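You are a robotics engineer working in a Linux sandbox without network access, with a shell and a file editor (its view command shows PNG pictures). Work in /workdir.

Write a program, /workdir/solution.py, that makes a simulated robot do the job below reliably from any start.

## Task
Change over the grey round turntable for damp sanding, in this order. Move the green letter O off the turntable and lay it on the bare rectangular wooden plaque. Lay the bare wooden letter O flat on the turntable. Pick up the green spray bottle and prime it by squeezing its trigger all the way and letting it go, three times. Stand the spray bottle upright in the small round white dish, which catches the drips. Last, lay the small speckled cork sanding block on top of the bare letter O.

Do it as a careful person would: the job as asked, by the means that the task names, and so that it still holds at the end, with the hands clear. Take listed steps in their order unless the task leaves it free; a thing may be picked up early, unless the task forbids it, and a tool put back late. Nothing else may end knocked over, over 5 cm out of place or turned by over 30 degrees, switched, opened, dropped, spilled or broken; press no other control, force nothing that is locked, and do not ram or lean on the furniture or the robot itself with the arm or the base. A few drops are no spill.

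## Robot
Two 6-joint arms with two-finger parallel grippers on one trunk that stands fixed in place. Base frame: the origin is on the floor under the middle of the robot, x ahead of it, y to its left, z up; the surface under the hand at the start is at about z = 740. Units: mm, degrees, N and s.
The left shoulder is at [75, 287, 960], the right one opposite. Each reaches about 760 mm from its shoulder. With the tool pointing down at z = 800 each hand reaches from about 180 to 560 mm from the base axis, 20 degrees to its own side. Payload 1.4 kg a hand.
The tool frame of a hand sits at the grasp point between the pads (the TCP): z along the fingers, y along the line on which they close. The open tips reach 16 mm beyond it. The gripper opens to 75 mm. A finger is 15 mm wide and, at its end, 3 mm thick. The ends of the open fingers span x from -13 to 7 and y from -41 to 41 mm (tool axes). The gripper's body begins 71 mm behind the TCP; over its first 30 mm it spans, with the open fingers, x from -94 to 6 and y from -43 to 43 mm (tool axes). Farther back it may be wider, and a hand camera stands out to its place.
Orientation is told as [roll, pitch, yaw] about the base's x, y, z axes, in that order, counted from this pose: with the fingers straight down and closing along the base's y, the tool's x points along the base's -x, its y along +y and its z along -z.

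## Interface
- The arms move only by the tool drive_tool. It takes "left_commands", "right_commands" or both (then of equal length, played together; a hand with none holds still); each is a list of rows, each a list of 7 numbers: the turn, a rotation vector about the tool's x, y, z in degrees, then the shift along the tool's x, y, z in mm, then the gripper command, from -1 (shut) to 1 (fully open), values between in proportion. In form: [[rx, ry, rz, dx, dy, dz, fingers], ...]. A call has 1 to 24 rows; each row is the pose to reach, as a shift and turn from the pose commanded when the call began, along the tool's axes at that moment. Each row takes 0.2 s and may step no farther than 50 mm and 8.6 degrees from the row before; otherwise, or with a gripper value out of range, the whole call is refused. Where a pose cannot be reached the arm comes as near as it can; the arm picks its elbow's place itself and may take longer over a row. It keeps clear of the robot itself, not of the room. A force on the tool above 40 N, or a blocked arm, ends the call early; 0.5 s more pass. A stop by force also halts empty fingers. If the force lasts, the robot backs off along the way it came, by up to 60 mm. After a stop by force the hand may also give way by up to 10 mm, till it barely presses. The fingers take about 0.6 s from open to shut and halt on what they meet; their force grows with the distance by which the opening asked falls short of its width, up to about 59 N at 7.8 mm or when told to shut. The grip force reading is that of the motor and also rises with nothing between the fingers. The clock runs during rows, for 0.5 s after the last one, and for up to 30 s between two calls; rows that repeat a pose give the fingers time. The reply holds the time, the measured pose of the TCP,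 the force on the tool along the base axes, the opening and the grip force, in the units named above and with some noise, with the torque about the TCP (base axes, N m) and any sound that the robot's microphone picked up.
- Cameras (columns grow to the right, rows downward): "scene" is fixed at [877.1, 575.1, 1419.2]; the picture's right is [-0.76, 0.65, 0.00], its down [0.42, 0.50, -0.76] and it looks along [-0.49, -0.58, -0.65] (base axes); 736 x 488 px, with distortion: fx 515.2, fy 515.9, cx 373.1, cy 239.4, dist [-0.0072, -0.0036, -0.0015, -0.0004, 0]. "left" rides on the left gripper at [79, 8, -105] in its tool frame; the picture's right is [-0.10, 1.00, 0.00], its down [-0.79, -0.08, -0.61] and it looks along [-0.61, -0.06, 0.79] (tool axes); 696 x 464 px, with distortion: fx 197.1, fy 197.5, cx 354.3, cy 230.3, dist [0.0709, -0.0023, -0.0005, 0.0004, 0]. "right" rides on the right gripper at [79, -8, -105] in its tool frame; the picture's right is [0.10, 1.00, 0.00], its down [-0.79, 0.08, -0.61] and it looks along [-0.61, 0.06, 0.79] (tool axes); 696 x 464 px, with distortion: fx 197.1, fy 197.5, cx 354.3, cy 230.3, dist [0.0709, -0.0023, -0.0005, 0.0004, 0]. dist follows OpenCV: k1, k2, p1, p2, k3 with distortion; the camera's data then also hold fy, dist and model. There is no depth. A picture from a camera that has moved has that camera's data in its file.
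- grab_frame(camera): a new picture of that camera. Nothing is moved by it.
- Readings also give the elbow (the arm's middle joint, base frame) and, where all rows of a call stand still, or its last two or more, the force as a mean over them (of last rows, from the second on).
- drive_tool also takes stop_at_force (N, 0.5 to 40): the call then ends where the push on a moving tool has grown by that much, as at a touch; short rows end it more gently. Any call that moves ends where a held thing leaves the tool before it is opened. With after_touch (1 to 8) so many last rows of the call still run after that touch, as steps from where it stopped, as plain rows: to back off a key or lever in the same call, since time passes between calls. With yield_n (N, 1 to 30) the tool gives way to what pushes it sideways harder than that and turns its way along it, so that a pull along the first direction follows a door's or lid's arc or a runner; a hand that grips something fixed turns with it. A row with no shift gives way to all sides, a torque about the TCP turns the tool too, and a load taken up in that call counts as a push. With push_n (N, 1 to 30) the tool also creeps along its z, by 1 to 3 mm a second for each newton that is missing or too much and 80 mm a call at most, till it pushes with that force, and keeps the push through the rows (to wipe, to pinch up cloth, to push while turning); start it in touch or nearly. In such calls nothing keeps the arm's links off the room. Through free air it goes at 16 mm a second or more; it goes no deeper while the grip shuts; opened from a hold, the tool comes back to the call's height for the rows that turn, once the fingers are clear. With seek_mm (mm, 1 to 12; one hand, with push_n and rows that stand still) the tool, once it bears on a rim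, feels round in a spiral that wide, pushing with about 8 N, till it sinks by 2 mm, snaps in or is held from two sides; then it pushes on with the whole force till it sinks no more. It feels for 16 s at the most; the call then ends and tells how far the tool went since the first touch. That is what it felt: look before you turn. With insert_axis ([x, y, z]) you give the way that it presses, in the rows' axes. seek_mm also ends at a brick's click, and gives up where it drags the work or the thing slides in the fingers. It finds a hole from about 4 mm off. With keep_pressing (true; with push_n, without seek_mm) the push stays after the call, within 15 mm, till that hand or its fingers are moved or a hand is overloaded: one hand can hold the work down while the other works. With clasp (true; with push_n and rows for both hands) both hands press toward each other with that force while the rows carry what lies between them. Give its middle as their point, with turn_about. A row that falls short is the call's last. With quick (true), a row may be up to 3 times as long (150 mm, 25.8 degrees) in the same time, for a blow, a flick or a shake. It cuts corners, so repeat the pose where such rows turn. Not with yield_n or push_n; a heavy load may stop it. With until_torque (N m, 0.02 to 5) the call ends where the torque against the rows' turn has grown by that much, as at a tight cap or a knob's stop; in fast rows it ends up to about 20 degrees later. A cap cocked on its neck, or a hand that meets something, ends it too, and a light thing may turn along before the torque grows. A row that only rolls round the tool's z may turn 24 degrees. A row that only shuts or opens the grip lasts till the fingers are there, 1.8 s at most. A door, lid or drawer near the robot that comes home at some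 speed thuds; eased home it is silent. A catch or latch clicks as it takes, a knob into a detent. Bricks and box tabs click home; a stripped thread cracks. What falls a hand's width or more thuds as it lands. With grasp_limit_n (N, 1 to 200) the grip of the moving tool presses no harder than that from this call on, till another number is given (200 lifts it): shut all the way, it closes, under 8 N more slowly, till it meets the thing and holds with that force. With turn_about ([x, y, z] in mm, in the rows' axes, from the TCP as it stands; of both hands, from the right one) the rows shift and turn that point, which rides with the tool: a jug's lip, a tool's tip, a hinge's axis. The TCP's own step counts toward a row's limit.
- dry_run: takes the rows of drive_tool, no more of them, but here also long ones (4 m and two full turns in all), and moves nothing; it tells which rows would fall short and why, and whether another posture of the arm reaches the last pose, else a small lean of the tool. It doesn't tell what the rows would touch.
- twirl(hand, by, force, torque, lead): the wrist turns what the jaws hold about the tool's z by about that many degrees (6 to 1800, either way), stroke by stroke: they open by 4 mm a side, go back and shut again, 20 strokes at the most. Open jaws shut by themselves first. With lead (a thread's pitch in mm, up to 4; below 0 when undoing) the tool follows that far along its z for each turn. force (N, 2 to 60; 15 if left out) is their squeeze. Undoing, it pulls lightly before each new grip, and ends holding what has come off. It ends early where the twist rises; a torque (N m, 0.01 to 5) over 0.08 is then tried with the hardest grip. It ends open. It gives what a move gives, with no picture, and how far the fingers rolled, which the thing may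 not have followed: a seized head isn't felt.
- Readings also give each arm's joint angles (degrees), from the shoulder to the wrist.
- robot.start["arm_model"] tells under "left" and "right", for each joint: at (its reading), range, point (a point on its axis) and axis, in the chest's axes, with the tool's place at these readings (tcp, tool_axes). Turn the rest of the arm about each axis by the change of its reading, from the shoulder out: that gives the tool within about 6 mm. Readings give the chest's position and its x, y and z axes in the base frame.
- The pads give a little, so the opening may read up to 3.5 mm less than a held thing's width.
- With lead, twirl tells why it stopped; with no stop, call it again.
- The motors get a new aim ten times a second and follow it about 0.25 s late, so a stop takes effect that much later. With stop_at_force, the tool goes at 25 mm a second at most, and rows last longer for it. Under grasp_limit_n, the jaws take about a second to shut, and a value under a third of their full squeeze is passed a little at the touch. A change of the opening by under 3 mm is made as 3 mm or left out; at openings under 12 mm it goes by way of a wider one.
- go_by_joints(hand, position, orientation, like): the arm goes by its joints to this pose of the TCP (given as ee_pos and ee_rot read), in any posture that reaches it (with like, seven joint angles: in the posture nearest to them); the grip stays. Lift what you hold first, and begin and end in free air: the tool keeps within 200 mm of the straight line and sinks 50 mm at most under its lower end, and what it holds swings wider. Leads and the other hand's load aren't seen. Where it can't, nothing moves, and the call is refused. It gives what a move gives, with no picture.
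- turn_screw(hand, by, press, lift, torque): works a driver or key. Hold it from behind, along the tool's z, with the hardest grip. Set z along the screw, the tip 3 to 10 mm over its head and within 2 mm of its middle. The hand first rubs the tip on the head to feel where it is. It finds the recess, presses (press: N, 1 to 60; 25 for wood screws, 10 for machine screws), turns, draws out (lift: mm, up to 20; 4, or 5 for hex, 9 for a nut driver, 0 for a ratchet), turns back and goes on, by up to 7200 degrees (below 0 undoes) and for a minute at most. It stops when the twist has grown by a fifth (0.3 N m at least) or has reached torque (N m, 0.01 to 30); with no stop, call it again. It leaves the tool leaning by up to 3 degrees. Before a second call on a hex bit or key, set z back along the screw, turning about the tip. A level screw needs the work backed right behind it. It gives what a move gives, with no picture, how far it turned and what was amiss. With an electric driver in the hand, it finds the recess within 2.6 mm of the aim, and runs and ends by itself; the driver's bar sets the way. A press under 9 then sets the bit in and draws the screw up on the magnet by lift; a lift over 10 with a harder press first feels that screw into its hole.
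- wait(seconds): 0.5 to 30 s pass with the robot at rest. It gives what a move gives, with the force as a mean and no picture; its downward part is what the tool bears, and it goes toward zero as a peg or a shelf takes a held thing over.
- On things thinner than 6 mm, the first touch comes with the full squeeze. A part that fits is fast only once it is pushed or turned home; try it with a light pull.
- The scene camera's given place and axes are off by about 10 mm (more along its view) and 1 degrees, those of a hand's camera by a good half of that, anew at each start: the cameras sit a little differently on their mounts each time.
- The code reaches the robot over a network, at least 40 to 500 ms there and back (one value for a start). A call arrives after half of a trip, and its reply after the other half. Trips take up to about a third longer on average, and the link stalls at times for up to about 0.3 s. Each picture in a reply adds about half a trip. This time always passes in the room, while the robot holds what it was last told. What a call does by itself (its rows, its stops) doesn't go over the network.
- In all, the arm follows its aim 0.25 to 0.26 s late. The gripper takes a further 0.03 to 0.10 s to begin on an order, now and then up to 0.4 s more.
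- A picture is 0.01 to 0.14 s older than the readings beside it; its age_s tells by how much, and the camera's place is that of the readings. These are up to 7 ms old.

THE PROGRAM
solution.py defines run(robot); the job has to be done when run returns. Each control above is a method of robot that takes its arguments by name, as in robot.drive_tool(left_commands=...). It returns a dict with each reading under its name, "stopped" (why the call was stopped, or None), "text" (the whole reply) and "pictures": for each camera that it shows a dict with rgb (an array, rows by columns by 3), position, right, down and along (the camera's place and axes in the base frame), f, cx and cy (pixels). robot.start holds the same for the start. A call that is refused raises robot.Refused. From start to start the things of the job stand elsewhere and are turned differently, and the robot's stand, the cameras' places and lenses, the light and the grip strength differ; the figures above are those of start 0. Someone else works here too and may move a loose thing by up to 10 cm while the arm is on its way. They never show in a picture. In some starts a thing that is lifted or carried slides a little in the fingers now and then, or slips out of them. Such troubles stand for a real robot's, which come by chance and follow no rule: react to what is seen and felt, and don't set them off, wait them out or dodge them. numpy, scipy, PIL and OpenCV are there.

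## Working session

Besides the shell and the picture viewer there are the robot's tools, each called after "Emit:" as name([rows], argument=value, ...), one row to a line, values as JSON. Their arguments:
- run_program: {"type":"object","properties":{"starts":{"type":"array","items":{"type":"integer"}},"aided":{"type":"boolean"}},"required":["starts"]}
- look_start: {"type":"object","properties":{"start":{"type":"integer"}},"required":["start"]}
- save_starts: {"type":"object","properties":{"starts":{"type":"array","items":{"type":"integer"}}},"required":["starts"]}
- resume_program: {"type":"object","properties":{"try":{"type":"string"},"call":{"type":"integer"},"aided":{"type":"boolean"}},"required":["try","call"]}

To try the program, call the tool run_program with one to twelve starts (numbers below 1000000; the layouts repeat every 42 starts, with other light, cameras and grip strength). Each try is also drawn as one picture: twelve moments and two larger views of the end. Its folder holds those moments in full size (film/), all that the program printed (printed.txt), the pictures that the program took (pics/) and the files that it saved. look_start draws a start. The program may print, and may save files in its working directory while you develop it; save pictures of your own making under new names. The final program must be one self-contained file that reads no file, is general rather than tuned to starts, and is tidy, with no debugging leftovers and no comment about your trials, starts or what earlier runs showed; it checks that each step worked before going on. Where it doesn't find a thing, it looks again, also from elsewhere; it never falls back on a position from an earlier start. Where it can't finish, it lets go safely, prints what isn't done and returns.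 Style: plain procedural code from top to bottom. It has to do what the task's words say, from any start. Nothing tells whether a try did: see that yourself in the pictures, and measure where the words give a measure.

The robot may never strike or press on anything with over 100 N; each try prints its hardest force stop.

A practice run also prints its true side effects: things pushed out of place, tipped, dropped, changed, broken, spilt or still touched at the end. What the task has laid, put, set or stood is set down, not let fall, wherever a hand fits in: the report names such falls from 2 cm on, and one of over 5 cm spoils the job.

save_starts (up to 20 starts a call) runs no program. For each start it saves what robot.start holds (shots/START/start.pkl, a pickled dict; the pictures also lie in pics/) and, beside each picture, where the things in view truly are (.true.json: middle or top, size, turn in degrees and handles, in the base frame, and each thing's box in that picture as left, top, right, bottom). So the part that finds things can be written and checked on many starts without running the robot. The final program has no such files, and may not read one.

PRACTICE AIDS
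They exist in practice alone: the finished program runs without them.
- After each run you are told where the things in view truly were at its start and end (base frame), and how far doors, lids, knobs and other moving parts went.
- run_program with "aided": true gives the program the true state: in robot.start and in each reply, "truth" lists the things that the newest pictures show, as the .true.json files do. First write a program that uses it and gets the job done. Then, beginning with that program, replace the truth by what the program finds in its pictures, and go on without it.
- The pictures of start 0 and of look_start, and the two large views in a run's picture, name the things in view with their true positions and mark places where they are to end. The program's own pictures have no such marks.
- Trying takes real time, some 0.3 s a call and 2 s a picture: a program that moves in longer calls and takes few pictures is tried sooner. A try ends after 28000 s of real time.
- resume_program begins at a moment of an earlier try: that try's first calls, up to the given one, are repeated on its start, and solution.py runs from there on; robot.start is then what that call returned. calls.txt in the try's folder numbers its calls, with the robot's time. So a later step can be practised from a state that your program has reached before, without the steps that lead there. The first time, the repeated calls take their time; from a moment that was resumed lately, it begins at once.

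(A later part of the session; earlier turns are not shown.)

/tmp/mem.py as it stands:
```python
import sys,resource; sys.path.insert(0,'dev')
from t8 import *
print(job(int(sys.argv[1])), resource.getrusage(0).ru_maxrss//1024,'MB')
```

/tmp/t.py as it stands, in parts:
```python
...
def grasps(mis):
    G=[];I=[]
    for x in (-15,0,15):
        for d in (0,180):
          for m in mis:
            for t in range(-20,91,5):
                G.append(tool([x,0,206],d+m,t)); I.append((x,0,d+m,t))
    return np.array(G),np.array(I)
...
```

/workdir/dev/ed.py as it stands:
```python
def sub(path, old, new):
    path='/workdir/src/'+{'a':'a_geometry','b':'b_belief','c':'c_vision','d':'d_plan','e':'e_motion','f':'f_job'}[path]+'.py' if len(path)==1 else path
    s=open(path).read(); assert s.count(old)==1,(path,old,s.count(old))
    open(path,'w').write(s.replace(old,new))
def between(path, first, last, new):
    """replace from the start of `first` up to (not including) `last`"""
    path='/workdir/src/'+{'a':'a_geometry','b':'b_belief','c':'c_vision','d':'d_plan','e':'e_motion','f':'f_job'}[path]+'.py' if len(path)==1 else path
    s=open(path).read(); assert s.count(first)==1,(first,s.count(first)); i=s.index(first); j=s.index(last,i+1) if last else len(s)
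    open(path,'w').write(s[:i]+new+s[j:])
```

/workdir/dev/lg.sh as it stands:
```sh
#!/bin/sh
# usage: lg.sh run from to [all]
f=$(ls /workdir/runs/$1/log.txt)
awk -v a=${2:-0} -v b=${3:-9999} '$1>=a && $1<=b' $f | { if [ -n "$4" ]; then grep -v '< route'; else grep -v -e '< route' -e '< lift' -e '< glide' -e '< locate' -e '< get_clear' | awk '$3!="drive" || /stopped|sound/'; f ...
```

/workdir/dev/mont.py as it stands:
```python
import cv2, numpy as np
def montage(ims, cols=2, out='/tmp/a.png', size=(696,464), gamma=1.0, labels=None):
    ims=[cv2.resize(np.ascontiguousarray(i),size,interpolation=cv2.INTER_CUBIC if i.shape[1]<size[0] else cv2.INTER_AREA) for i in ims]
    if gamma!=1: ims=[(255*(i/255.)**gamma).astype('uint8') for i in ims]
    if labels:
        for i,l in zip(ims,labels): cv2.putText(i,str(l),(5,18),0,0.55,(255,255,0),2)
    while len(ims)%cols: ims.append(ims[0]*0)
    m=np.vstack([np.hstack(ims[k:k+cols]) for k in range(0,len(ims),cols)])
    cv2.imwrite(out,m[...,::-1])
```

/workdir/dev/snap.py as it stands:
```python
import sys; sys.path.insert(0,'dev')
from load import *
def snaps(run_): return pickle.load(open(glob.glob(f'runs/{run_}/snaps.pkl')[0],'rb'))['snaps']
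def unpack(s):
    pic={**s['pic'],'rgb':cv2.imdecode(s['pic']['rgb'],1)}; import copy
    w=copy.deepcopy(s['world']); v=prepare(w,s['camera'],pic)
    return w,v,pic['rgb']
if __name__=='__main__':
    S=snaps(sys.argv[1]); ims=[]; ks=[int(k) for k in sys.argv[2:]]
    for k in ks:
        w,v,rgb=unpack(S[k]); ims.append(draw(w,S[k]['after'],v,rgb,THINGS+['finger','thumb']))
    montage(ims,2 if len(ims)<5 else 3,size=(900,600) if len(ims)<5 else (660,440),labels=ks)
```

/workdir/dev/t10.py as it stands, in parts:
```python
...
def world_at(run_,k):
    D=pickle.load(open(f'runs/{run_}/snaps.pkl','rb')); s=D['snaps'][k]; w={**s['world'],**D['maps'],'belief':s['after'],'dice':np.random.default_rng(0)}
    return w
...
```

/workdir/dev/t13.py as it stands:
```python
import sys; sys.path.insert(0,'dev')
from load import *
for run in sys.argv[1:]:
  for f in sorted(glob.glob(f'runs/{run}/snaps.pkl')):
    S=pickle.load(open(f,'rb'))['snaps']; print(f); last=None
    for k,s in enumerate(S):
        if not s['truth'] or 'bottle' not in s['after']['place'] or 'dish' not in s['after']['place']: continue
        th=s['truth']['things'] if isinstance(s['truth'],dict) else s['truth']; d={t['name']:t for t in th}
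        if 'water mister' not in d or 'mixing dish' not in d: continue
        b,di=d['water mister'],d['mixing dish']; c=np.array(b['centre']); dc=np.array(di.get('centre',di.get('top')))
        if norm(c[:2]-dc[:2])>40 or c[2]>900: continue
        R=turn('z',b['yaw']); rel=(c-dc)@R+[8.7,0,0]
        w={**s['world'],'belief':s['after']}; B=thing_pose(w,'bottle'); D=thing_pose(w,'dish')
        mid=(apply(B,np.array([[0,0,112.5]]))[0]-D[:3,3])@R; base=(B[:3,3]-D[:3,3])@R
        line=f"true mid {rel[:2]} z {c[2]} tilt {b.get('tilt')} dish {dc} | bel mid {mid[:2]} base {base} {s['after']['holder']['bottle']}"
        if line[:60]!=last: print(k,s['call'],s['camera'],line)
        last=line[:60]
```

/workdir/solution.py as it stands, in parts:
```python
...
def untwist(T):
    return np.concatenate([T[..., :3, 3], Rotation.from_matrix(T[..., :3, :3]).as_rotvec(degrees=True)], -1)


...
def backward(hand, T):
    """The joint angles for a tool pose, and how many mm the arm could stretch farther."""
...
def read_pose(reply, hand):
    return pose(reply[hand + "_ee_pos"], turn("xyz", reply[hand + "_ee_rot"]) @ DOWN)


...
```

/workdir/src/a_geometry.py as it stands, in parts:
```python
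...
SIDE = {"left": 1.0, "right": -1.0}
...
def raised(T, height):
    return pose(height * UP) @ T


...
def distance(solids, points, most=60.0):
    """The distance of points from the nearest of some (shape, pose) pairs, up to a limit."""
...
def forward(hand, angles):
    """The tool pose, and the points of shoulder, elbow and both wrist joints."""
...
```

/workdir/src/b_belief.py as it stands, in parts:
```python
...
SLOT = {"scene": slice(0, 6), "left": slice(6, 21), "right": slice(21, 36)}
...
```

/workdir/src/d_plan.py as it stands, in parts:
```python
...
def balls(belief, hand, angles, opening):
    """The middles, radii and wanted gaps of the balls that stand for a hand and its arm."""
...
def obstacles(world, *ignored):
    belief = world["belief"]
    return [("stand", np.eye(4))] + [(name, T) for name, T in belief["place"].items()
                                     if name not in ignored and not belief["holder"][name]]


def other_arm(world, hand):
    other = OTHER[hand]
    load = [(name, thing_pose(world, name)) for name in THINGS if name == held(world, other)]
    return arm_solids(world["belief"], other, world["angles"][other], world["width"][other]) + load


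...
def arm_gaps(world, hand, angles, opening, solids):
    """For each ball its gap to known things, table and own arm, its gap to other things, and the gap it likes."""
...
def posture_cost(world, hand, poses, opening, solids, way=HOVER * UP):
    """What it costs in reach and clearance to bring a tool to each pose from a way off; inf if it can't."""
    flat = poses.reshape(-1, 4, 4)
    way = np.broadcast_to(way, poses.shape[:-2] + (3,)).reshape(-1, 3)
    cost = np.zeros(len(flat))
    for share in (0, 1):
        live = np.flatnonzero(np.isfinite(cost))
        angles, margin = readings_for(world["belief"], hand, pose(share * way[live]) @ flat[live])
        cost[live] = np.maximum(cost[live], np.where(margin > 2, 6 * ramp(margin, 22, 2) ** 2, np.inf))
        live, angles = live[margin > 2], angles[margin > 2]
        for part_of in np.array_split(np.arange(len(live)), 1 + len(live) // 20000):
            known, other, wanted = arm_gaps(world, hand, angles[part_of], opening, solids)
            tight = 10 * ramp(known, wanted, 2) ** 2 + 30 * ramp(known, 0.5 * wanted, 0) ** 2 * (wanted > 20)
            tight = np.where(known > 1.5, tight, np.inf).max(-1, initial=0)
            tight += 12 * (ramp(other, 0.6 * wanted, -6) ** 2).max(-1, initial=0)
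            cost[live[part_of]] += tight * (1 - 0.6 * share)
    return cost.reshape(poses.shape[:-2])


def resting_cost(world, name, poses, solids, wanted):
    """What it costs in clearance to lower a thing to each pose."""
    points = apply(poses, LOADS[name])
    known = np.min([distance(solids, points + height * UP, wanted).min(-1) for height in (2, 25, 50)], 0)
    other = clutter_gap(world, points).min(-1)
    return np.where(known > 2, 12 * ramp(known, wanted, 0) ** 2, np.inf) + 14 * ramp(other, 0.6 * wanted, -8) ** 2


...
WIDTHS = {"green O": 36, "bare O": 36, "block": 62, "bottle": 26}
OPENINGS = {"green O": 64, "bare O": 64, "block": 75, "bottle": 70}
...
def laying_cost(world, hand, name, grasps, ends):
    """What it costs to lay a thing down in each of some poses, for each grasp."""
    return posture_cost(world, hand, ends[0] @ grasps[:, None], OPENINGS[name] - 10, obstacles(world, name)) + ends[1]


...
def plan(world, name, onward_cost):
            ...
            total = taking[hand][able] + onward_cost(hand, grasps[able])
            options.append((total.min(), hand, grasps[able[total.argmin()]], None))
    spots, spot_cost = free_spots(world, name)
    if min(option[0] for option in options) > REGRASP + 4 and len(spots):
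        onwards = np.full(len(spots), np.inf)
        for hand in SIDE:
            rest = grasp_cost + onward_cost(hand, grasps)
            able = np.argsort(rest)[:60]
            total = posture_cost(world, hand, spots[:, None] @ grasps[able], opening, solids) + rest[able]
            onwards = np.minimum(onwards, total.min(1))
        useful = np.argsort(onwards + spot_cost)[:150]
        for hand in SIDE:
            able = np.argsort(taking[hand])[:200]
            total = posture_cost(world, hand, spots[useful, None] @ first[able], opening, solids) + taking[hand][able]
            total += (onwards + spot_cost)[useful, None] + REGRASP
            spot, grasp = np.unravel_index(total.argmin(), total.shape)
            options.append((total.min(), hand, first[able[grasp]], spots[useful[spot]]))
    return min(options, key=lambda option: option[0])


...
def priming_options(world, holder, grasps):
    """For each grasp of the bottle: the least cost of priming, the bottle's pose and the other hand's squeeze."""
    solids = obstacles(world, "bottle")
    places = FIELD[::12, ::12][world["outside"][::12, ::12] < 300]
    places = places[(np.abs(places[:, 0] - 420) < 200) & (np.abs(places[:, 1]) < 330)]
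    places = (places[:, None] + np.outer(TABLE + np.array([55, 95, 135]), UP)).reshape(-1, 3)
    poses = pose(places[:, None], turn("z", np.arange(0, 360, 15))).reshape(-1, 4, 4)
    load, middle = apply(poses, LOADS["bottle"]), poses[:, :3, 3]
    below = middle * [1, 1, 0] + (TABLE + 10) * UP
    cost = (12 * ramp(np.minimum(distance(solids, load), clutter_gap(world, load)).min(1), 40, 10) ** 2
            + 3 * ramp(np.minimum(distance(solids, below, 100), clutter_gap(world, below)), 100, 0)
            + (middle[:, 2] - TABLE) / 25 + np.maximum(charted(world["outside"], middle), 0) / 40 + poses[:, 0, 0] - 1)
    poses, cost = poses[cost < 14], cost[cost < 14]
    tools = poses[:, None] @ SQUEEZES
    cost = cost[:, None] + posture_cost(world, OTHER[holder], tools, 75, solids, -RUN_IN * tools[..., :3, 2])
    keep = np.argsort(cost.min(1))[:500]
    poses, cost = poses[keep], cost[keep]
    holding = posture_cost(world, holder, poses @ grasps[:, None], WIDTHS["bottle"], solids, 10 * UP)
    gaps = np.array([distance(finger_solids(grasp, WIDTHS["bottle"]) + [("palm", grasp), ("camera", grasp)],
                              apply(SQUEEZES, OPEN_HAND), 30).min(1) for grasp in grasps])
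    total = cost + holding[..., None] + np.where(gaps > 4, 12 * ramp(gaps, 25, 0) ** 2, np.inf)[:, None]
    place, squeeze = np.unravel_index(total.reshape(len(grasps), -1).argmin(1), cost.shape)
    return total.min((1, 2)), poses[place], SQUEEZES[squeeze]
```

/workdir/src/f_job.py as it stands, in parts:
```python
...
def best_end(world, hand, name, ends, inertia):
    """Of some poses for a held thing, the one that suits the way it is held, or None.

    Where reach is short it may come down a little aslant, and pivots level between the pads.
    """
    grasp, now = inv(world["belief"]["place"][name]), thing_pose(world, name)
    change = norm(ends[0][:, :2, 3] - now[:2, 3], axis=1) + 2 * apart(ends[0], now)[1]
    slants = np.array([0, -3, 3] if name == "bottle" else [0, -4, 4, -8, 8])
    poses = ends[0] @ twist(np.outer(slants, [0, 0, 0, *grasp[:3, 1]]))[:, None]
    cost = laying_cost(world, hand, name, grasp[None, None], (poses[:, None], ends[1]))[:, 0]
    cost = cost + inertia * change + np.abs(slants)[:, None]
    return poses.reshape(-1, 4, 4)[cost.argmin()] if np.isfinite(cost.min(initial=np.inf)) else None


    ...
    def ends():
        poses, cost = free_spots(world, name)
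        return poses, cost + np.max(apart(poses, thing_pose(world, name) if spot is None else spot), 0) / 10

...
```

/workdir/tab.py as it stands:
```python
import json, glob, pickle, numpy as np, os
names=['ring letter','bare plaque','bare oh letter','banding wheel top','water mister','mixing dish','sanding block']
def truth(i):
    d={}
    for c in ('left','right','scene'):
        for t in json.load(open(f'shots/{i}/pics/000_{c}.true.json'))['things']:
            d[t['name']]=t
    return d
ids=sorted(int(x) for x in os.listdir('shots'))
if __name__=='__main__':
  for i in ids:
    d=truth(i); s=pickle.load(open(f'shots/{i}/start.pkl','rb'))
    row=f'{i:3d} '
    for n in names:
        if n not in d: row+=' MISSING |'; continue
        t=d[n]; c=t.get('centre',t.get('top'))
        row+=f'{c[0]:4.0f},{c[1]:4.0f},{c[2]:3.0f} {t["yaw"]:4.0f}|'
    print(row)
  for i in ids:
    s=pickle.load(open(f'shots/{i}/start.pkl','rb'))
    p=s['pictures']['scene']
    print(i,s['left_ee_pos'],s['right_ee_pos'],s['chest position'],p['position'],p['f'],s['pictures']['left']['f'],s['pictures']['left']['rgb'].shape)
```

```bash
cd /workdir; export OMP_NUM_THREADS=1; python - <<'E'
import sys; sys.path.insert(0,'dev')
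from ed import *
sub('d','1 + len(live) // 20000','1 + len(live) // 3000')
sub('d','''def resting_cost(world''','''def holding_cost(world, hand, poses, grasps, *conditions):
    """The posture cost of each grasp of a thing in each of some poses, reckoned a few grasps at a time."""
    batches = np.array_split(grasps, 1 + len(grasps) * len(poses) // 30000)
    return np.concatenate([posture_cost(world, hand, poses @ batch[:, None], *conditions) for batch in batches])


def resting_cost(world''')
sub('d','posture_cost(world, hand, ends[0] @ grasps[:, None], OPENINGS[name] - 10, obstacles(world, name))','holding_cost(world, hand, ends[0], grasps, OPENINGS[name] - 10, obstacles(world, name))')
sub('d','posture_cost(world, hand, spots[:, None] @ grasps[able], opening, solids)','holding_cost(world, hand, spots, grasps[able], opening, solids).T')
sub('d','posture_cost(world, hand, spots[useful, None] @ first[able], opening, solids)','holding_cost(world, hand, spots[useful], first[able], opening, solids).T')
sub('d','posture_cost(world, holder, poses @ grasps[:, None], WIDTHS','holding_cost(world, holder, poses, grasps, WIDTHS')
sub('f','''    cost = laying_cost(world, hand, name, grasp[None, None], (poses[:, None], ends[1]))[:, 0]
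''','''    cost = np.concatenate([laying_cost(world, hand, name, grasp[None], (slanted, ends[1])) for slanted in poses])
''')
E
python /tmp/mem.py 24 & python /tmp/mem.py 12; wait; a=$(grep '!!' runs/018_start10/log.txt | head -1 | awk '{print $1}'); W=150 dev/lg.sh 018_start10 $((a-14)) $((a+8)) all | grep -v -e '< locate' | tail -32
```

```text
12 0lt36 L >0,0 a0 | 0lt27 L | 3lt30 p3 d0 | 5lt36c-2 L | 6s 130 MB
24 10rt36 @799 4lt60 L >0,0 a0 | 0rt36 L | 3lt40 p3 d0 | 0rt36 L | 14s 203 MB
219 439.0 drive r 6 [303.2 -110.5 950.8] w 50.7 f 56.0 [-0.6 0.7 -0.1] 
220 441.5 drive r 6 [304.6 -105.2 952.1] w 74.7 f 0.2 [0.6 2.3 -0.7] 
220 441.5 < squeeze_trigger [right] True
221 444.1 drive r 6 [302.9 -111.7 949.4] w 50.0 f 55.9 [0.4 -3.6 0.1] 
222 446.6 drive r 6 [304.5 -106. 950.4] w 75.1 f 0.1 [0.8 1.3 -1.4] 
222 446.6 < squeeze_trigger [right] True
223 449.7 drive r 9 [246.2 -90.1 984.4] w 75.1 f 0.0 [2.1 -5. -1.2] 
223 449.7 < glide [right] miss [0.7 -1.1 0.4] 0.4deg
224 449.7 look#51 right bot | bot dis blo | (-0,2,0) bot(-1,-1,4 t1/0)
226 454.9 drive r 24 [185. -237.5 969.2] w 75.1 f 0.0 [-0.8 1.7 -0.2] 
227 458.2 drive r 17 [260.1 -265.1 990.4] w 75.1 f 0.0 [-0.7 0. -2.1] 
229 460.7 drive r 24 [259.7 -265.6 990.5] w 75.1 f 0.1 [-2.2 -2.6 -2.2] 
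230 462.0 drive r 4 [259.7 -265.4 990.5] w 75.1 f 0.1 [-0.6 -0.6 -0.8] 
232 464.5 drive r 24 [259.2 -266. 990.4] w 75.1 f 0.1 [-0.4 -3.9 -1.6] 
233 465.8 drive r 3 [259.3 -266.2 990.4] w 75.1 f 0.1 [-0.5 -1.8 -1.3] 
233 465.8 !! travel RuntimeError(the right hand did not arrive)
233 465.8 !! set_down RuntimeError(the right hand did not arrive)
233 465.8 < get_clear []
235 468.5 drive r 24 [259.2 -267.1 990.3] w 75.1 f 0.1 [0.3 1. -2.2] 
236 469.8 drive r 3 [259.2 -267.1 990.3] w 75.1 f 0.0 [-0.2 -0.5 -1.6] 
238 472.6 drive r 24 [259.2 -266.8 990.3] w 75.1 f 0.1 [0.5 0.3 0.3] 
239 473.9 drive r 3 [259.2 -266.8 990.3] w 75.1 f 0.0 [-0.4 -0.4 0. ] 
241 476.6 drive r 24 [259.2 -266.7 990.3] w 75.1 f 0.2 [-0.1 0.3 -0.1] 
```

```bash
cd /workdir; export OMP_NUM_THREADS=1; cat dev/t10.py; sed -n 226,231p runs/018_start10/calls.txt | cut -c1-200; cat > /tmp/j.py <<'E'
import sys; sys.path.insert(0,'dev')
from load import *
J=pickle.load(open(f'runs/{sys.argv[1]}/snaps.pkl','rb'))['joints']
for j in J:
    if int(sys.argv[2])<=j[0]<=int(sys.argv[3]): print(j[0],j[1],j[7],'from',j[2],'to',j[3],'aim',j[4], forward(j[1],j[4])[0][:3,3])
E
python /tmp/j.py 018_start10 222 234; ls runs/018_start10/film
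```

```text
import sys; sys.path.insert(0,'dev')
from snap import *
def world_at(run_,k):
    D=pickle.load(open(f'runs/{run_}/snaps.pkl','rb')); s=D['snaps'][k]; w={**s['world'],**D['maps'],'belief':s['after'],'dice':np.random.default_rng(0)}
    return w
if __name__=='__main__':
  for run_,k,name,target in [('011_start6',28,'bare O','turntable'),('011_start6',30,'bare O','turntable'),('011_start2',21,'green O','plaque'),('011_start0',45,'bottle','dish')]:
    w=world_at(run_,k); hand=w['belief']['holder'][name]; g=inv(w['belief']['place'][name]); ends=goals(w,name,target,5)
    print(run_,k,'tool in thing',g[:3,3],'tilt %.0f'%np.degrees(np.arccos(-g[2,2])),len(ends[0]))
    for d in (-8,-4,0,4,8):
        g2=g@pose([0,0,0],turn('y',d)); c=laying_cost(w,hand,name,g2[None],ends)[0]
        T=ends[0]@g2; q,m=readings_for(w['belief'],hand,T); _,m2=readings_for(w['belief'],hand,raised(T,60)); ok=np.minimum(m,m2)>2
        kn=arm_gaps(w,hand,q,OPENINGS[name]-10,obstacles(w,name))[0]
        print('  ',d,'tilt %.0f'%np.degrees(np.arccos(-g2[2,2])),'cost %.1f'%c.min(),'reach',ok.sum(),'best margin %.0f'%np.minimum(m,m2).max(),'gap',kn[ok].min(1).max(initial=-99).round(1), kn[ok][kn[ok].min(1).argmax()].argmin() if ok.any() else '')
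226 454.9 s drive_tool
227 458.2 s drive_tool
228 459.5 s go_by_joints
229 460.7 s drive_tool
230 462.0 s drive_tool
231 463.2 s go_by_joints
223 right glide from [ 70.7   6.2 135.8  30.8 150.6 -93.2] to [ 84.2   8.6 124.5  63.2 149.7 -66.1] aim [ 84.4   9.  123.9  63.6 149.  -65.7] [244.7 -88.1 983. ]
227 right travel from [ 83.9   8.6 124.4  63.2 149.7 -66.3] to [ 50.6 -14.4 129.9  66.9 136.2 -24.3] aim [-50.6  -8.1  95.7  71.7  90.4   3.1] [ 231.4 -507.2 1051.3]
230 right travel from [ 50.8 -14.4 129.9  67.  136.3 -24.1] to [ 50.6 -14.5 129.9  67.1 136.2 -24.1] aim [-50.9  -8.   95.7  70.9  89.8   3.1] [ 234.1 -509.6 1051.5]
233 right travel from [ 50.7 -14.4 129.9  67.  136.3 -24. ] to [ 50.6 -14.6 130.   67.1 136.3 -23.9] aim [-50.8  -8.   95.7  70.9  89.8   3.1] [ 234.3 -509.4 1051.5]
00_0s.png
01_49s.png
02_82s.png
03_114s.png
04_148s.png
05_191s.png
06_231s.png
07_297s.png
08_402s.png
09_496s.png
10_581s.png
11_662s.png
```

```bash
cd /workdir; export OMP_NUM_THREADS=1; cat src/[a-f]_*.py > solution.py; cat >> solution.py <<'E'

np.set_printoptions(precision=1,suppress=True,linewidth=220)
def run(robot):
    r=robot.start; print(r['text'][-900:])
    q=backward('right',read_pose(r,'right'))[0]; T=read_pose(r,'right')
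    for name,dq in (('q1-',[-12,0,0,0,0,0]),('q1+',[8,0,0,0,0,0]),('mix',[-8,0.5,-3,0.5,-4,2]),('elbow',[0,5,-8,0,0,0]),('yaw',[0,0,0,0,-12,0])):
        aims=forward('right',q+np.outer([.33,.66,1],dq))[0]
        rows=[[*s[3:],*s[:3],1] for s in untwist(inv(T)@aims).tolist()]
        print(name,robot.dry_run(right_commands=rows)['text'][:500])
E
```

```text
(no output)
```

Emit:
resume_program(try="018_start10", call=228)

```text
start 10: the program ran to its end; ended at 461 s after 5 calls; force stops 0; side effects: mister is still touched; picture: runs/019_start10/film.png
truly, at the start (base frame, mm): ring letter middle [609.0, -135.0, 813.0], turned 57.0 degrees; bare plaque middle [716.0, -33.0, 749.0], turned 149.0 degrees; bare oh letter middle [284.0, -158.0, 755.0], turned 62.0 degrees; banding wheel top top [601.0, -163.0, 798.0], turned -135.0 degrees; water mister middle [474.0, 176.0, 852.0], turned 2.0 degrees; small spray bottle trigger middle [444.0, 175.0, 920.0], turned to -0.0 degrees (shut 0.0, open 20.0); mixing dish middle [631.0, 231.0, 754.0], turned -79.0 degrees; sanding block middle [445.0, 0.0, 755.0], turned 149.0 degrees; jar lid middle [319.0, -624.0, 819.0], turned 160.0 degrees; stencilled tee letter middle [222.0, -365.0, 755.0], turned -135.0 degrees; mosaic letter middle [135.0, -457.0, 755.0], turned -135.0 degrees; sage paint jar middle [319.0, -624.0, 782.0], turned 160.0 degrees; grey paintbrush middle [457.0, -532.0, 746.0], turned -57.0 degrees; crumpled glove middle [423.0, -648.0, 746.0]; black paintbrush middle [262.0, -789.0, 829.0], turned -174.0 degrees; rinse tub middle [245.0, -799.0, 804.0], turned -167.0 degrees
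truly, at the end (base frame, mm): ring letter middle [708.0, -22.0, 773.0], turned 64.0 degrees; bare plaque middle [716.0, -33.0, 749.0], turned 149.0 degrees; bare oh letter middle [609.0, -162.0, 813.0], turned -143.0 degrees; banding wheel top top [601.0, -163.0, 798.0], turned -143.0 degrees; water mister middle [306.0, -114.0, 902.0], turned -107.0 degrees; small spray bottle trigger middle [313.0, -84.0, 970.0], turned to -0.0 degrees (shut 0.0, open 20.0); mixing dish middle [631.0, 231.0, 754.0], turned -79.0 degrees; sanding block middle [445.0, 0.0, 755.0], turned 149.0 degrees; stencilled tee letter middle [222.0, -365.0, 755.0], turned -135.0 degrees; mosaic letter middle [135.0, -457.0, 755.0], turned -135.0 degrees; banding wheel head middle [601.0, -163.0, 792.0], turned to -7.9 degrees (shut 0.0, open 360.0); banding wheel middle [601.0, -163.0, 762.0], turned -135.0 degrees; grey paintbrush middle [457.0, -532.0, 746.0], turned -57.0 degrees
truly, parts that move: small spray bottle trigger turns from 0 (shut) to 20 (open) degrees: -0 at the start, -0 to 20 on the way, -0 at the end; banding wheel head turns from 0 (shut) to 360 (open) degrees: -0 at the start, -7.9 to -0 on the way, -7.9 at the end
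time_s: 459.5
left_ee_pos: [296.9, -126.0, 1009.6]
left_ee_rot: [4.1, -79.1, -111.2]
left_contact_force: [0.0, -0.6, -6.9]
left_ft_torque: [-0.02, -0.04, 0.12]
left_width: 23.7
left_finger_force: 55.7
left_joint angles: [44.6, 16.6, 0.0, 110.6, -14.8, 29.5, -20.6]
left_elbow: [128.1, 233.1, 1213.0]
right_ee_pos: [259.9, -265.2, 990.3]
right_ee_rot: [-42.9, 19.5, 68.2]
right_contact_force: [-0.5, 0.8, 0.5]
right_ft_torque: [-0.01, -0.01, 0.0]
right_width: 75.1
right_finger_force: 0.0
right_joint angles: [50.7, -14.5, 0.0, 130.0, 66.9, 136.2, -24.3]
right_elbow: [31.0, -335.9, 1216.0]
chest position: [0.2, 0.0, 960.1]
chest axes: [[1.0, 0.0, -0.0001], [0.0, 1.0, 0.0], [0.0001, 0.0, 1.0]]
q1- right hand would fall short: row 1, 2, 3 (row 1: the arm would meet the other arm; short by 12.0 mm and 3.0 degrees; no clear posture reaches the last pose from here; it does with the tool turned by [-8.0, -12.0, 5.0] degrees about the base axes)
q1+ every row is in reach
mix right hand would fall short: row 1, 2, 3 (row 1: the arm would meet the other arm; short by 5.0 mm and 3.0 degrees; no clear posture reaches the last pose from here; it does with the tool turned by [-7.0, -12.0, 4.0] degrees about the base axes)
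elbow right hand would fall short: row 1, 2, 3 (row 1: the arm would meet the other arm; short by 9.0 mm and 1.0 degrees; no clear posture reaches the last pose from here; it does with the tool turned by [-5.0, -13.0, 4.0] degrees about the base axes)
yaw every row is in reach
```

View /workdir/runs/018_start10/film/09_496s.png

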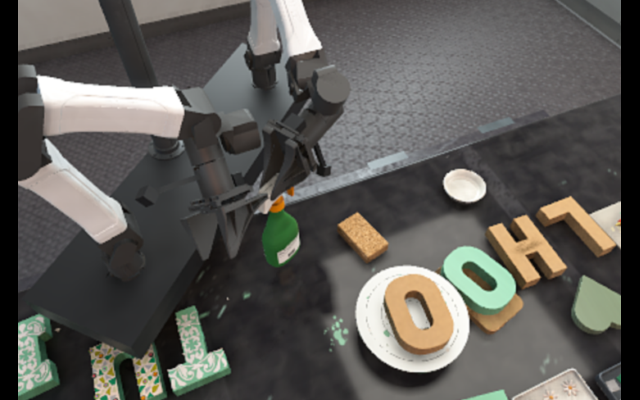

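```bash
cd /workdir; export OMP_NUM_THREADS=1; cat > /tmp/g.py <<'E'
import sys; sys.path.insert(0,'dev')
from t10 import *
w=world_at('018_start10',51); w['angles']={'right':np.array([50.7,-14.5,130,66.9,136.2,-24.3]),'left':np.array([44.6,16.6,110.6,-14.8,29.5,-20.6])}; w['width']={'left':24,'right':75}
for h in SIDE:
    p,r,wa=balls(w['belief'],h,w['angles'][h],w['width'][h])
    for sh,T in other_arm(w,h):
        d=distance([(sh,T)],p,200)-r
        if d.min()<70: print(h,'ball',d.argmin(),'of',len(r),'to',sh,'%.0f'%d.min())
    print(forward(h,w['angles'][h])[1])
E
python /tmp/g.py; python - <<'E'
import pickle
s=pickle.load(open('/workdir/shots/10/start.pkl','rb')); print(s['arm_model']['right'].keys() if isinstance(s['arm_model']['right'],dict) else type(s['arm_model']['right']))
E
grep -h "route" runs/018_start10/log.txt | sed -n '/^22[4-9]/p' | head
```

```text
left ball 21 of 39 to wrist 58
left ball 27 of 39 to finger 69
left ball 26 of 39 to thumb 34
left ball 29 of 39 to palm 19
[[  74.2  286.   960. ]
 [ 127.9  233.  1213. ]
 [ 292.7   70.5 1112.7]
 [ 341.4   22.5 1084.5]]
right ball 11 of 39 to finger 31
right ball 11 of 39 to thumb 20
right ball 37 of 39 to palm 65
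right ball 12 of 39 to bottle 33
[[  72.7 -284.5  960. ]
 [  30.8 -335.7 1215.6]
 [ 187.2 -144.6 1164.3]
 [ 185.3 -147.  1090.3]]
dict_keys(['at', 'range', 'point', 'axis', 'slides', 'tcp', 'tool_axes'])
225 452.1 < route ['right'] n 37 gap 12 0.3s
228 459.5 < route ['right'] n 28 gap 10 0.0s
```

```bash
cd /workdir; a=$(grep '!!' runs/018_start16/log.txt | head -1 | awk '{print $1}'); grep -e '!!' -e WHEEL runs/018_start16/log.txt | sed 's/  */ /g' | cut -c1-140; W=140 dev/lg.sh 018_start16 $((a-10)) $((a+1)) all | grep -v -e '< locate' | tail -22
```

```text
 48 114.1 !! glide RuntimeError('the left arm stopped in row 3 (left hand): the force on the tool passed its limit at 40 N (the readings are
 48 114.1 !! home_in RuntimeError('the left arm stopped in row 3 (left hand): the force on the tool passed its limit at 40 N (the readings a
 48 114.1 !! pick RuntimeError('the left arm stopped in row 3 (left hand): the force on the tool passed its limit at 40 N (the readings are 
 49 115.0 !! lift RuntimeError('the left arm stopped in row 2 (left hand): the force on the tool passed its limit at 40 N (the readings are 
 49 115.0 !! get_clear RuntimeError('the left arm stopped in row 2 (left hand): the force on the tool passed its limit at 40 N (the readings
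 50 117.5 !! lift RuntimeError('the left arm stopped in row 9 (left hand): the force on the tool passed its limit at 40 N (the readings are 
 50 117.5 !! get_clear RuntimeError('the left arm stopped in row 9 (left hand): the force on the tool passed its limit at 40 N (the readings
 52 120.0 look#30 scene pla gre | tur gre bot bar dis pla blo | JUMP ['gre'] (-2,-4,-1) bot(0,0,3) WHEEL 16.7 0.5s
 42 99.5 look#20 right | tur gre bar | (-3,-5,-1) bot(0,0,3)
 42 99.5 look#21 scene | tur gre bot bar dis pla blo | (-3,-5,-1) bot(-0,0,3)
 42 99.5 look#22 left | tur gre bot bar dis pla | (-2,-5,-1) bot(0,0,3)
 42 99.5 look#23 scene | tur gre bot bar dis pla blo | (-3,-5,-1) bot(0,0,3)
 42 99.5 look#24 right | tur gre bot bar pla blo | (-2,-5,-1) bot(0,-0,3)
 42 99.5 look#25 scene | tur gre bot bar dis pla blo | (-2,-5,-1) bot(0,0,3)
 42 99.5 look#26 left | tur gre bar pla | (-2,-5,-1) bot(1,0,3)
 42 99.5 look#27 scene | tur gre bot bar dis pla blo | (-2,-5,-1) bot(0,0,3)
 43 99.5 look#28 scene pla gre | tur gre bot bar dis pla blo | (-2,-5,-1) bot(0,0,3)
 43 99.5 < plan [green O] cost 7.8 left [646.8 -12.1 825.7] h-75 t60 spot False
 43 99.5 < plan [green O] cost 7.8 left [646.8 -12.1 825.7] h-75 t60 spot False
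 45 110.8 drive l 17 [654.1 -18.4 913.6] w 75.0 f 0.0 [-3.1 0.8 -0.1] 
 45 110.8 < travel [left] [646.8 -12.1 885.7] h-75 t60 miss [5.2 -0.8 9.7]
 46 112.0 drive l 2 [648.8 -18.3 900.5] w 64.0 f 0.2 [-8.5 3.4 -0.7] 
 47 112.0 look#29 left gre | gre bar blo | (-2,-5,-1) gre(6,-3,-1) bot(0,0,3)
 48 114.1 drive l 3 [650.3 -20.8 871.7] w 64.0 f 0.1 [-4.4 0.5 -3.1] stopped in row 3 (left hand): the force on the tool passed its limit a 
 48 114.1 !! glide RuntimeError(the left arm stopped in row 3 (left hand): the force on the tool passed its limit at 40 N (the readings are 
 48 114.1 !! home_in RuntimeError(the left arm stopped in row 3 (left hand): the force on the tool passed its limit at 40 N (the readings ar
 48 114.1 !! pick RuntimeError(the left arm stopped in row 3 (left hand): the force on the tool passed its limit at 40 N (the readings are f
 49 115.0 drive l 9 [648.7 -20.2 866.3] w 64.0 f 0.1 [6. -2.1 -1.3] stopped in row 2 (left hand): the force on the tool passed its limit a 
 49 115.0 !! lift RuntimeError(the left arm stopped in row 2 (left hand): the force on the tool passed its limit at 40 N (the readings are f
 49 115.0 !! get_clear RuntimeError(the left arm stopped in row 2 (left hand): the force on the tool passed its limit at 40 N (the readings 
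```

View /workdir/runs/018_start16/film.png

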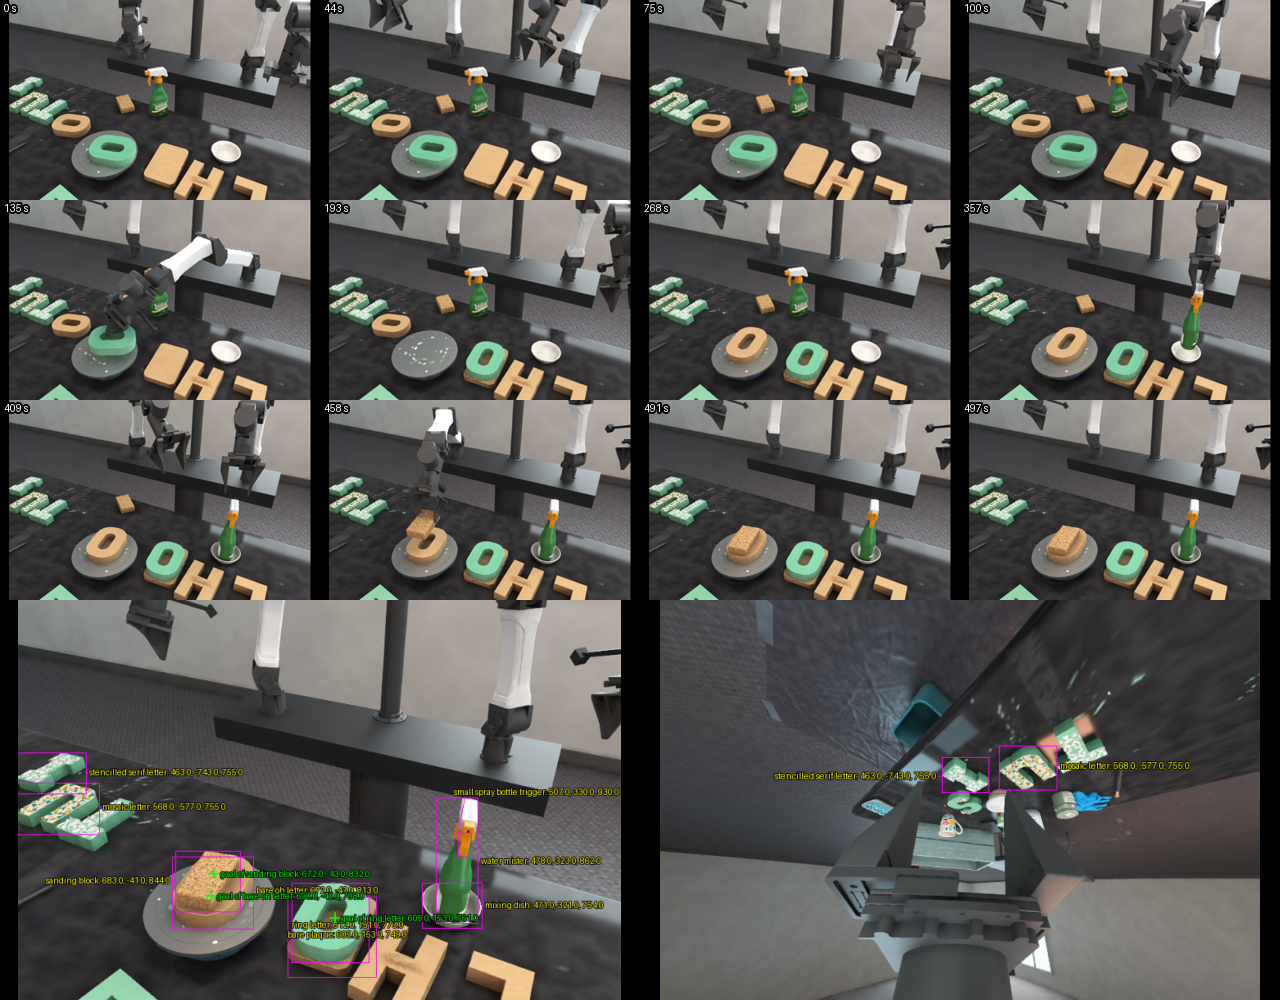

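```bash
cd /workdir; export OMP_NUM_THREADS=1; W=110 dev/lg.sh 018_start16 50 58 all | grep -v -e '< locate' -e '!!' | head -14; python /tmp/j.py 018_start16 44 60; cat > /tmp/g.py <<'E'
import sys; sys.path.insert(0,'dev')
from t10 import *
w=world_at('018_start16',29); h='left'; print(w['angles'][h],w['belief']['error'][SLOT[h]])
for dz in (0,-15,-30,-35):
    q,st=backward(h,raised(forward(h,w['angles'][h])[0],dz)); k,o,wa=arm_gaps(w,h,q,64,obstacles(w)); print(dz,q,'%.0f'%st,k.argmin(),k.min().round(),o.min().round())
E
python /tmp/g.py; python dev/snap.py 018_start16 29 30
```

```text
 50 117.5 drive l 9 [637.8 -4.4 879.4] w 64.0 f 0.0 [2.8 -1.2 -1.6] stopped in row 9 (left hand): the force on
 51 120.0 drive l 9 [631.2 7.6 928.7] w 64.0 f 0.0 [-32.3 7.3 -5.9] 
 51 120.0 < lift [left]
 51 120.0 < get_clear []
 52 120.0 look#30 scene pla gre | tur gre bot bar dis pla blo | JUMP [gre] (-2,-4,-1) bot(0,0,3) WHEEL 16.7
 52 120.0 < plan [green O] cost 5.1 left [650.5 -44.8 825.3] h-59 t60 spot False
 52 120.0 < plan [green O] cost 5.1 left [650.5 -44.8 825.3] h-59 t60 spot False
 54 124.9 drive l 8 [654.6 -50.9 911.6] w 64.0 f 0.0 [14.6 -6.2 -1.1] 
 54 124.9 < travel [left] [650.5 -44.8 885.3] h-59 t60 miss [0.4 -0.1 -0.2]
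 55 124.9 look#31 left gre? | | (-2,-4,-1) bot(0,0,3)
 56 124.9 look#32 scene gre | tur gre bot bar dis pla | (-2,-5,-1) bot(0,0,3)
 57 128.1 drive l 3 [654.8 -50.7 885.9] w 64.0 f 0.1 [3.2 -1.3 1.8] 
 57 128.1 < glide [left] miss [0.2 0.2 -0.9] 0.2deg
 58 128.1 look#33 left gre | tur gre bar | (-2,-5,-1) bot(0,0,3)
45 left travel from [ 7.9 18.5 80.4 34.1 88.2 -7.1] to [ 20.   68.5  32.8  25.7  45.4 -40.2] aim [ 20.2  70.   31.8  27.1  44.9 -40.4] [649.1 -20.9 899.4]
51 left lift from [ 18.3  72.1  30.3  32.8  40.2 -42.7] to [ 17.6  66.5  29.9  39.3  40.6 -43.5] aim [ 17.2  69.3  26.9  40.6  39.3 -43.9] [632.    8.3 917.1]
54 left travel from [ 17.7  67.   29.8  39.5  40.6 -43.6] to [ 25.2  62.7  46.8   8.8  61.7 -22.7] aim [ 25.6  61.7  47.3   8.5  62.3 -22.3] [653.5 -53.2 920. ]
57 left glide from [ 25.3  62.5  47.3   8.9  61.8 -22.8] to [ 25.3  64.2  49.7   4.7  62.1 -22.5] aim [ 25.6  65.   50.3   4.1  62.5 -22.1] [652.  -52.2 873.6]
59 left glide from [ 25.4  64.   49.9   4.7  62.  -22.5] to [ 25.5  66.7  53.4  -1.6  61.8 -22.2] aim [ 25.7  67.4  54.   -2.1  61.7 -22. ] [647.9 -54.  837.7]
[ 20.2  69.   33.2  27.2  45.4 -40.4] [ 0.6  0.3  0.5  5.6 -0.3  4.7 18.8  6.8 -2.9 -2.5 -2.4 -3.9 -0.1  0.1 -0.1]
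0 [ 20.2  69.   33.2  27.2  45.4 -40.4] 7 32 37.0 116.0
-15 [ 20.2  69.   36.6  23.8  45.4 -40.4] 10 28 25.0 106.0
-30 [ 20.2  69.5  39.1  20.8  45.4 -40.4] 13 28 11.0 97.0
-35 [ 20.2  69.7  39.8  19.9  45.4 -40.4] 13 28 7.0 94.0
```

View /tmp/a.png

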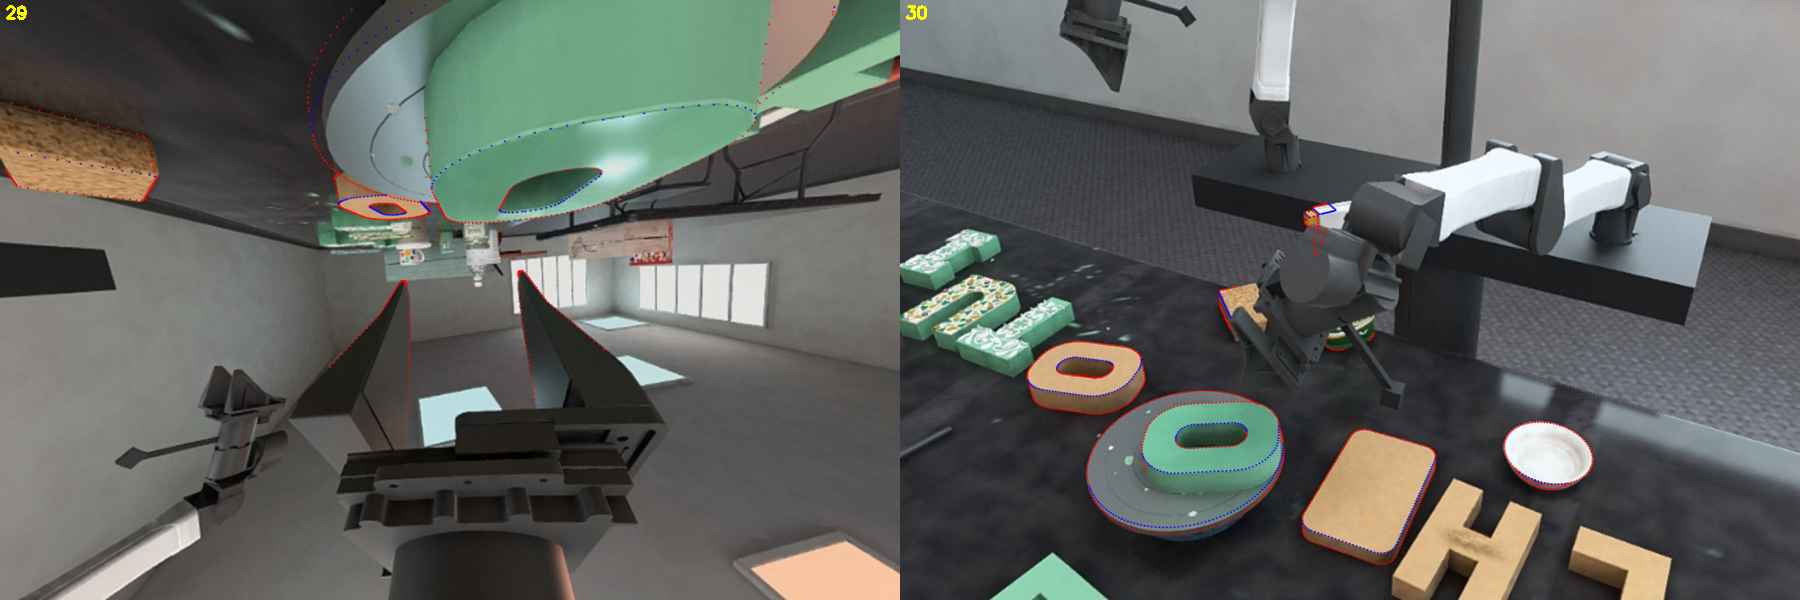

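```bash
cd /workdir; export OMP_NUM_THREADS=1; cat > dev/t14.py <<'E'
import sys,re; sys.path.insert(0,'dev')
from load import *
R=[]
for f in sorted(sum((glob.glob(f'runs/{a}/snaps.pkl') for a in sys.argv[1:]),[])):
    J=pickle.load(open(f,'rb'))['joints']; F={}
    for l in open(f.replace('snaps.pkl','log.txt')):
        p=l.split()
        if len(p)>3 and p[2]=='drive':
            m=re.findall(r'\[([^\]]*)\]',l); F[int(p[0])]=np.array(m[1].split(),float)
    rows=[]
    for j in J:
        if j[0] in F and j[7] in('travel','lift'):
            st=backward(j[1],forward(j[1],j[3])[0])[1]; rows.append((st,norm(F[j[0]]),j[5] is not None))
    rows=np.array(rows); R.append(rows); k=rows[rows[:,0]<45]
    print(f[5:-10],' '.join('%.0f:%.0f%s'%(a,b,'*'*int(c)) for a,b,c in k[np.argsort(k[:,0])][:9]))
E
python dev/t14.py '017_*' '018_*'
```

```text
017_start0 16:14* 24:14* 27:12 31:5* 34:15* 38:19*
017_start14 24:14* 33:14* 38:12*
017_start19 14:3* 18:14 20:5 27:5 27:5* 32:11* 42:11* 42:12*
017_start29 
017_start34 9:18* 31:10 33:11* 35:4* 36:3* 36:4*
017_start4 22:17* 24:14 26:8* 27:6* 30:10 33:8* 44:4*
018_start10 8:8* 19:9* 25:4* 26:10
018_start12 38:12* 40:5 40:9* 42:9*
018_start13 19:8* 33:7*
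018_start14 22:17* 34:9* 38:13* 42:2*
018_start15 14:5* 27:3 30:5* 34:12* 44:3*
018_start16 5:34 7:3 19:1* 21:16 25:5* 31:13*
018_start36 44:14*
018_start37 4:11* 34:9* 39:10*
018_start41 31:6*
```

```bash
cd /workdir; export OMP_NUM_THREADS=1; a=$(grep "set_down \['left', 'bottle', 'dish'" runs/018_start14/log.txt | head -1 | awk '{print $1}'); W=150 dev/lg.sh 018_start14 $((a-5)) 400 | grep -e look -e '!!' -e plan | head -34; python dev/t13.py 018_start14 | tail -4
```

```text
245 517.6 look#66 right bot dis? | tur gre bot bar pla | (1,5,-1) bot(2,3,1 t1/1)
249 525.1 look#67 left bot | bot | (0,5,-1) bot(4,4,1 t1/0)
250 525.1 look#68 scene dis bot | tur gre bot bar dis pla blo | (0,5,-1)
251 525.1 look#69 scene bar blo | tur gre bot bar dis pla blo | (0,5,-1)
251 525.1 < plan [block] cost 0.1 right [429.3 32.5 764.2] h59 t42 spot False
257 543.1 look#70 right blo | gre blo | (1,5,-1) bot(2,-0,4 t1/1)
259 547.1 look#71 right blo | blo | (1,5,-1) bot(2,-1,4 t1/1)
264 558.9 look#72 right blo | dis blo | JUMP [dis] (2,5,-0) blo(3,7,0 t0/0) dis(71,-117,-0) bot(1,-0,4 t1/1)
267 568.1 look#73 right blo bar | tur gre bot bar pla blo | (2,4,-1) blo(6,1,-1 t1/0) dis(70,-117,-0) bot(1,0,4 t1/1)
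268 568.1 look#74 scene bar | tur gre bot bar pla blo | (2,5,-0) blo(4,0,0 t1/0) dis(70,-117,-0) bot(1,-0,4 t1/1)
270 572.5 look#75 right blo bar | tur gre bar blo | (2,5,-0) blo(2,1,1 t1/0) dis(70,-118,-0) bot(0,0,3 t1/1)
276 589.2 look#76 right blo | tur gre blo | (2,5,-0) dis(70,-118,-0) bot(0,0,3 t1/1) WHEEL -5.4
277 589.2 look#77 scene bar blo | tur gre bot bar pla blo | (3,5,-1) dis(69,-118,-0) bot(-1,-0,3 t1/1)
281 607.4 look#78 scene pla gre | tur gre bot bar pla blo | (3,5,-1) dis(69,-118,-0) bot(-1,-0,3 t1/1)
282 607.4 look#79 scene tur bar | tur gre bot bar pla blo | (3,5,-1) dis(69,-118,-0) bot(-1,0,3 t1/1)
283 607.4 look#80 scene dis? bot | tur gre bot bar pla blo | (3,5,-1) dis(69,-118,-0) bot(-1,0,3 t1/1)
288 622.1 look#81 left dis? | tur gre bot bar blo | (2,5,-0) dis(70,-118,-0)
291 627.6 look#82 left dis? | tur gre bot | (2,5,-0) dis(69,-117,-0) bot(-0,1,3 t1/1)
294 635.4 look#83 scene dis? | tur gre bot bar pla blo | (2,5,-0) dis(69,-118,-0) bot(-0,0,3 t1/1)
297 642.4 look#84 left dis? | tur gre bar pla blo | (2,5,-0) dis(70,-118,-0) bot(-0,0,3 t1/1)
301 655.9 look#85 right dis? | tur gre bot bar pla blo | (2,5,-0) dis(70,-118,-0) bot(-0,0,3 t1/1)
307 671.6 look#86 scene dis? | tur gre bot bar pla blo | (2,5,-0) dis(70,-118,-0) bot(-0,0,3 t1/1)
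311 681.6 look#87 right dis? | tur gre bot bar pla blo | (2,5,-1) dis(70,-118,-0) bot(-0,0,3 t1/1)
314 688.0 look#88 left dis? | tur gre bot bar pla blo | (2,5,-1) dis(70,-118,-0) bot(-0,1,3 t1/1)
320 702.3 look#89 scene dis? | tur gre bot bar pla blo | (2,5,-1) dis(70,-118,-0) bot(-0,0,3 t1/1)
320 702.3 !! locate RuntimeError(lost sight of the dish)
321 702.3 look#90 scene pla gre | tur gre bot bar pla blo | (2,5,-1) dis(70,-118,-0) bot(-0,0,3 t1/1)
322 702.3 look#91 scene tur bar | tur gre bot bar pla blo | (2,5,-1) dis(70,-118,-0) bot(-0,0,3 t1/1)
323 702.3 look#92 scene dis? bot | tur gre bot bar pla blo | (2,5,-1) dis(70,-118,-0) bot(-0,0,3 t1/1)
326 713.8 look#93 left dis? | tur gre bot blo | (2,5,-0) dis(70,-118,-0)
329 718.9 look#94 left dis? | tur gre bot bar blo | (2,5,-0) dis(70,-118,-0)
333 727.8 look#95 scene dis? | tur gre bot bar pla blo | (2,5,-0) dis(70,-118,-0)
336 734.4 look#96 left dis? | tur gre bot bar pla blo | (2,5,-0) dis(70,-118,-0)
339 739.5 look#97 left dis | tur gre bot bar dis pla blo | JUMP [dis] (2,5,-0) dis(138,-469,0)
63 235 right true mid [2.7 0.1] z 890.0 tilt 0 dish [760. 279. 754.] | bel mid [2.  1.8] base [ 3.2  1.2 41. ] left
64 240 scene true mid [-0.3  1. ] z 869.0 tilt 1 dish [760. 279. 754.] | bel mid [-1.2  1.6] base [ 0.2 -0.5 19.5] left
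66 245 right true mid [-0.3  1. ] z 861.0 tilt 1 dish [761. 279. 754.] | bel mid [-3.3 -1.2] base [-2.6 -2.4  9.7] left
67 249 left true mid [0.7 1. ] z 861.0 tilt 1 dish [762. 279. 754.] | bel mid [-5.4 -0.9] base [-4.8 -0.4  9.7] None
```

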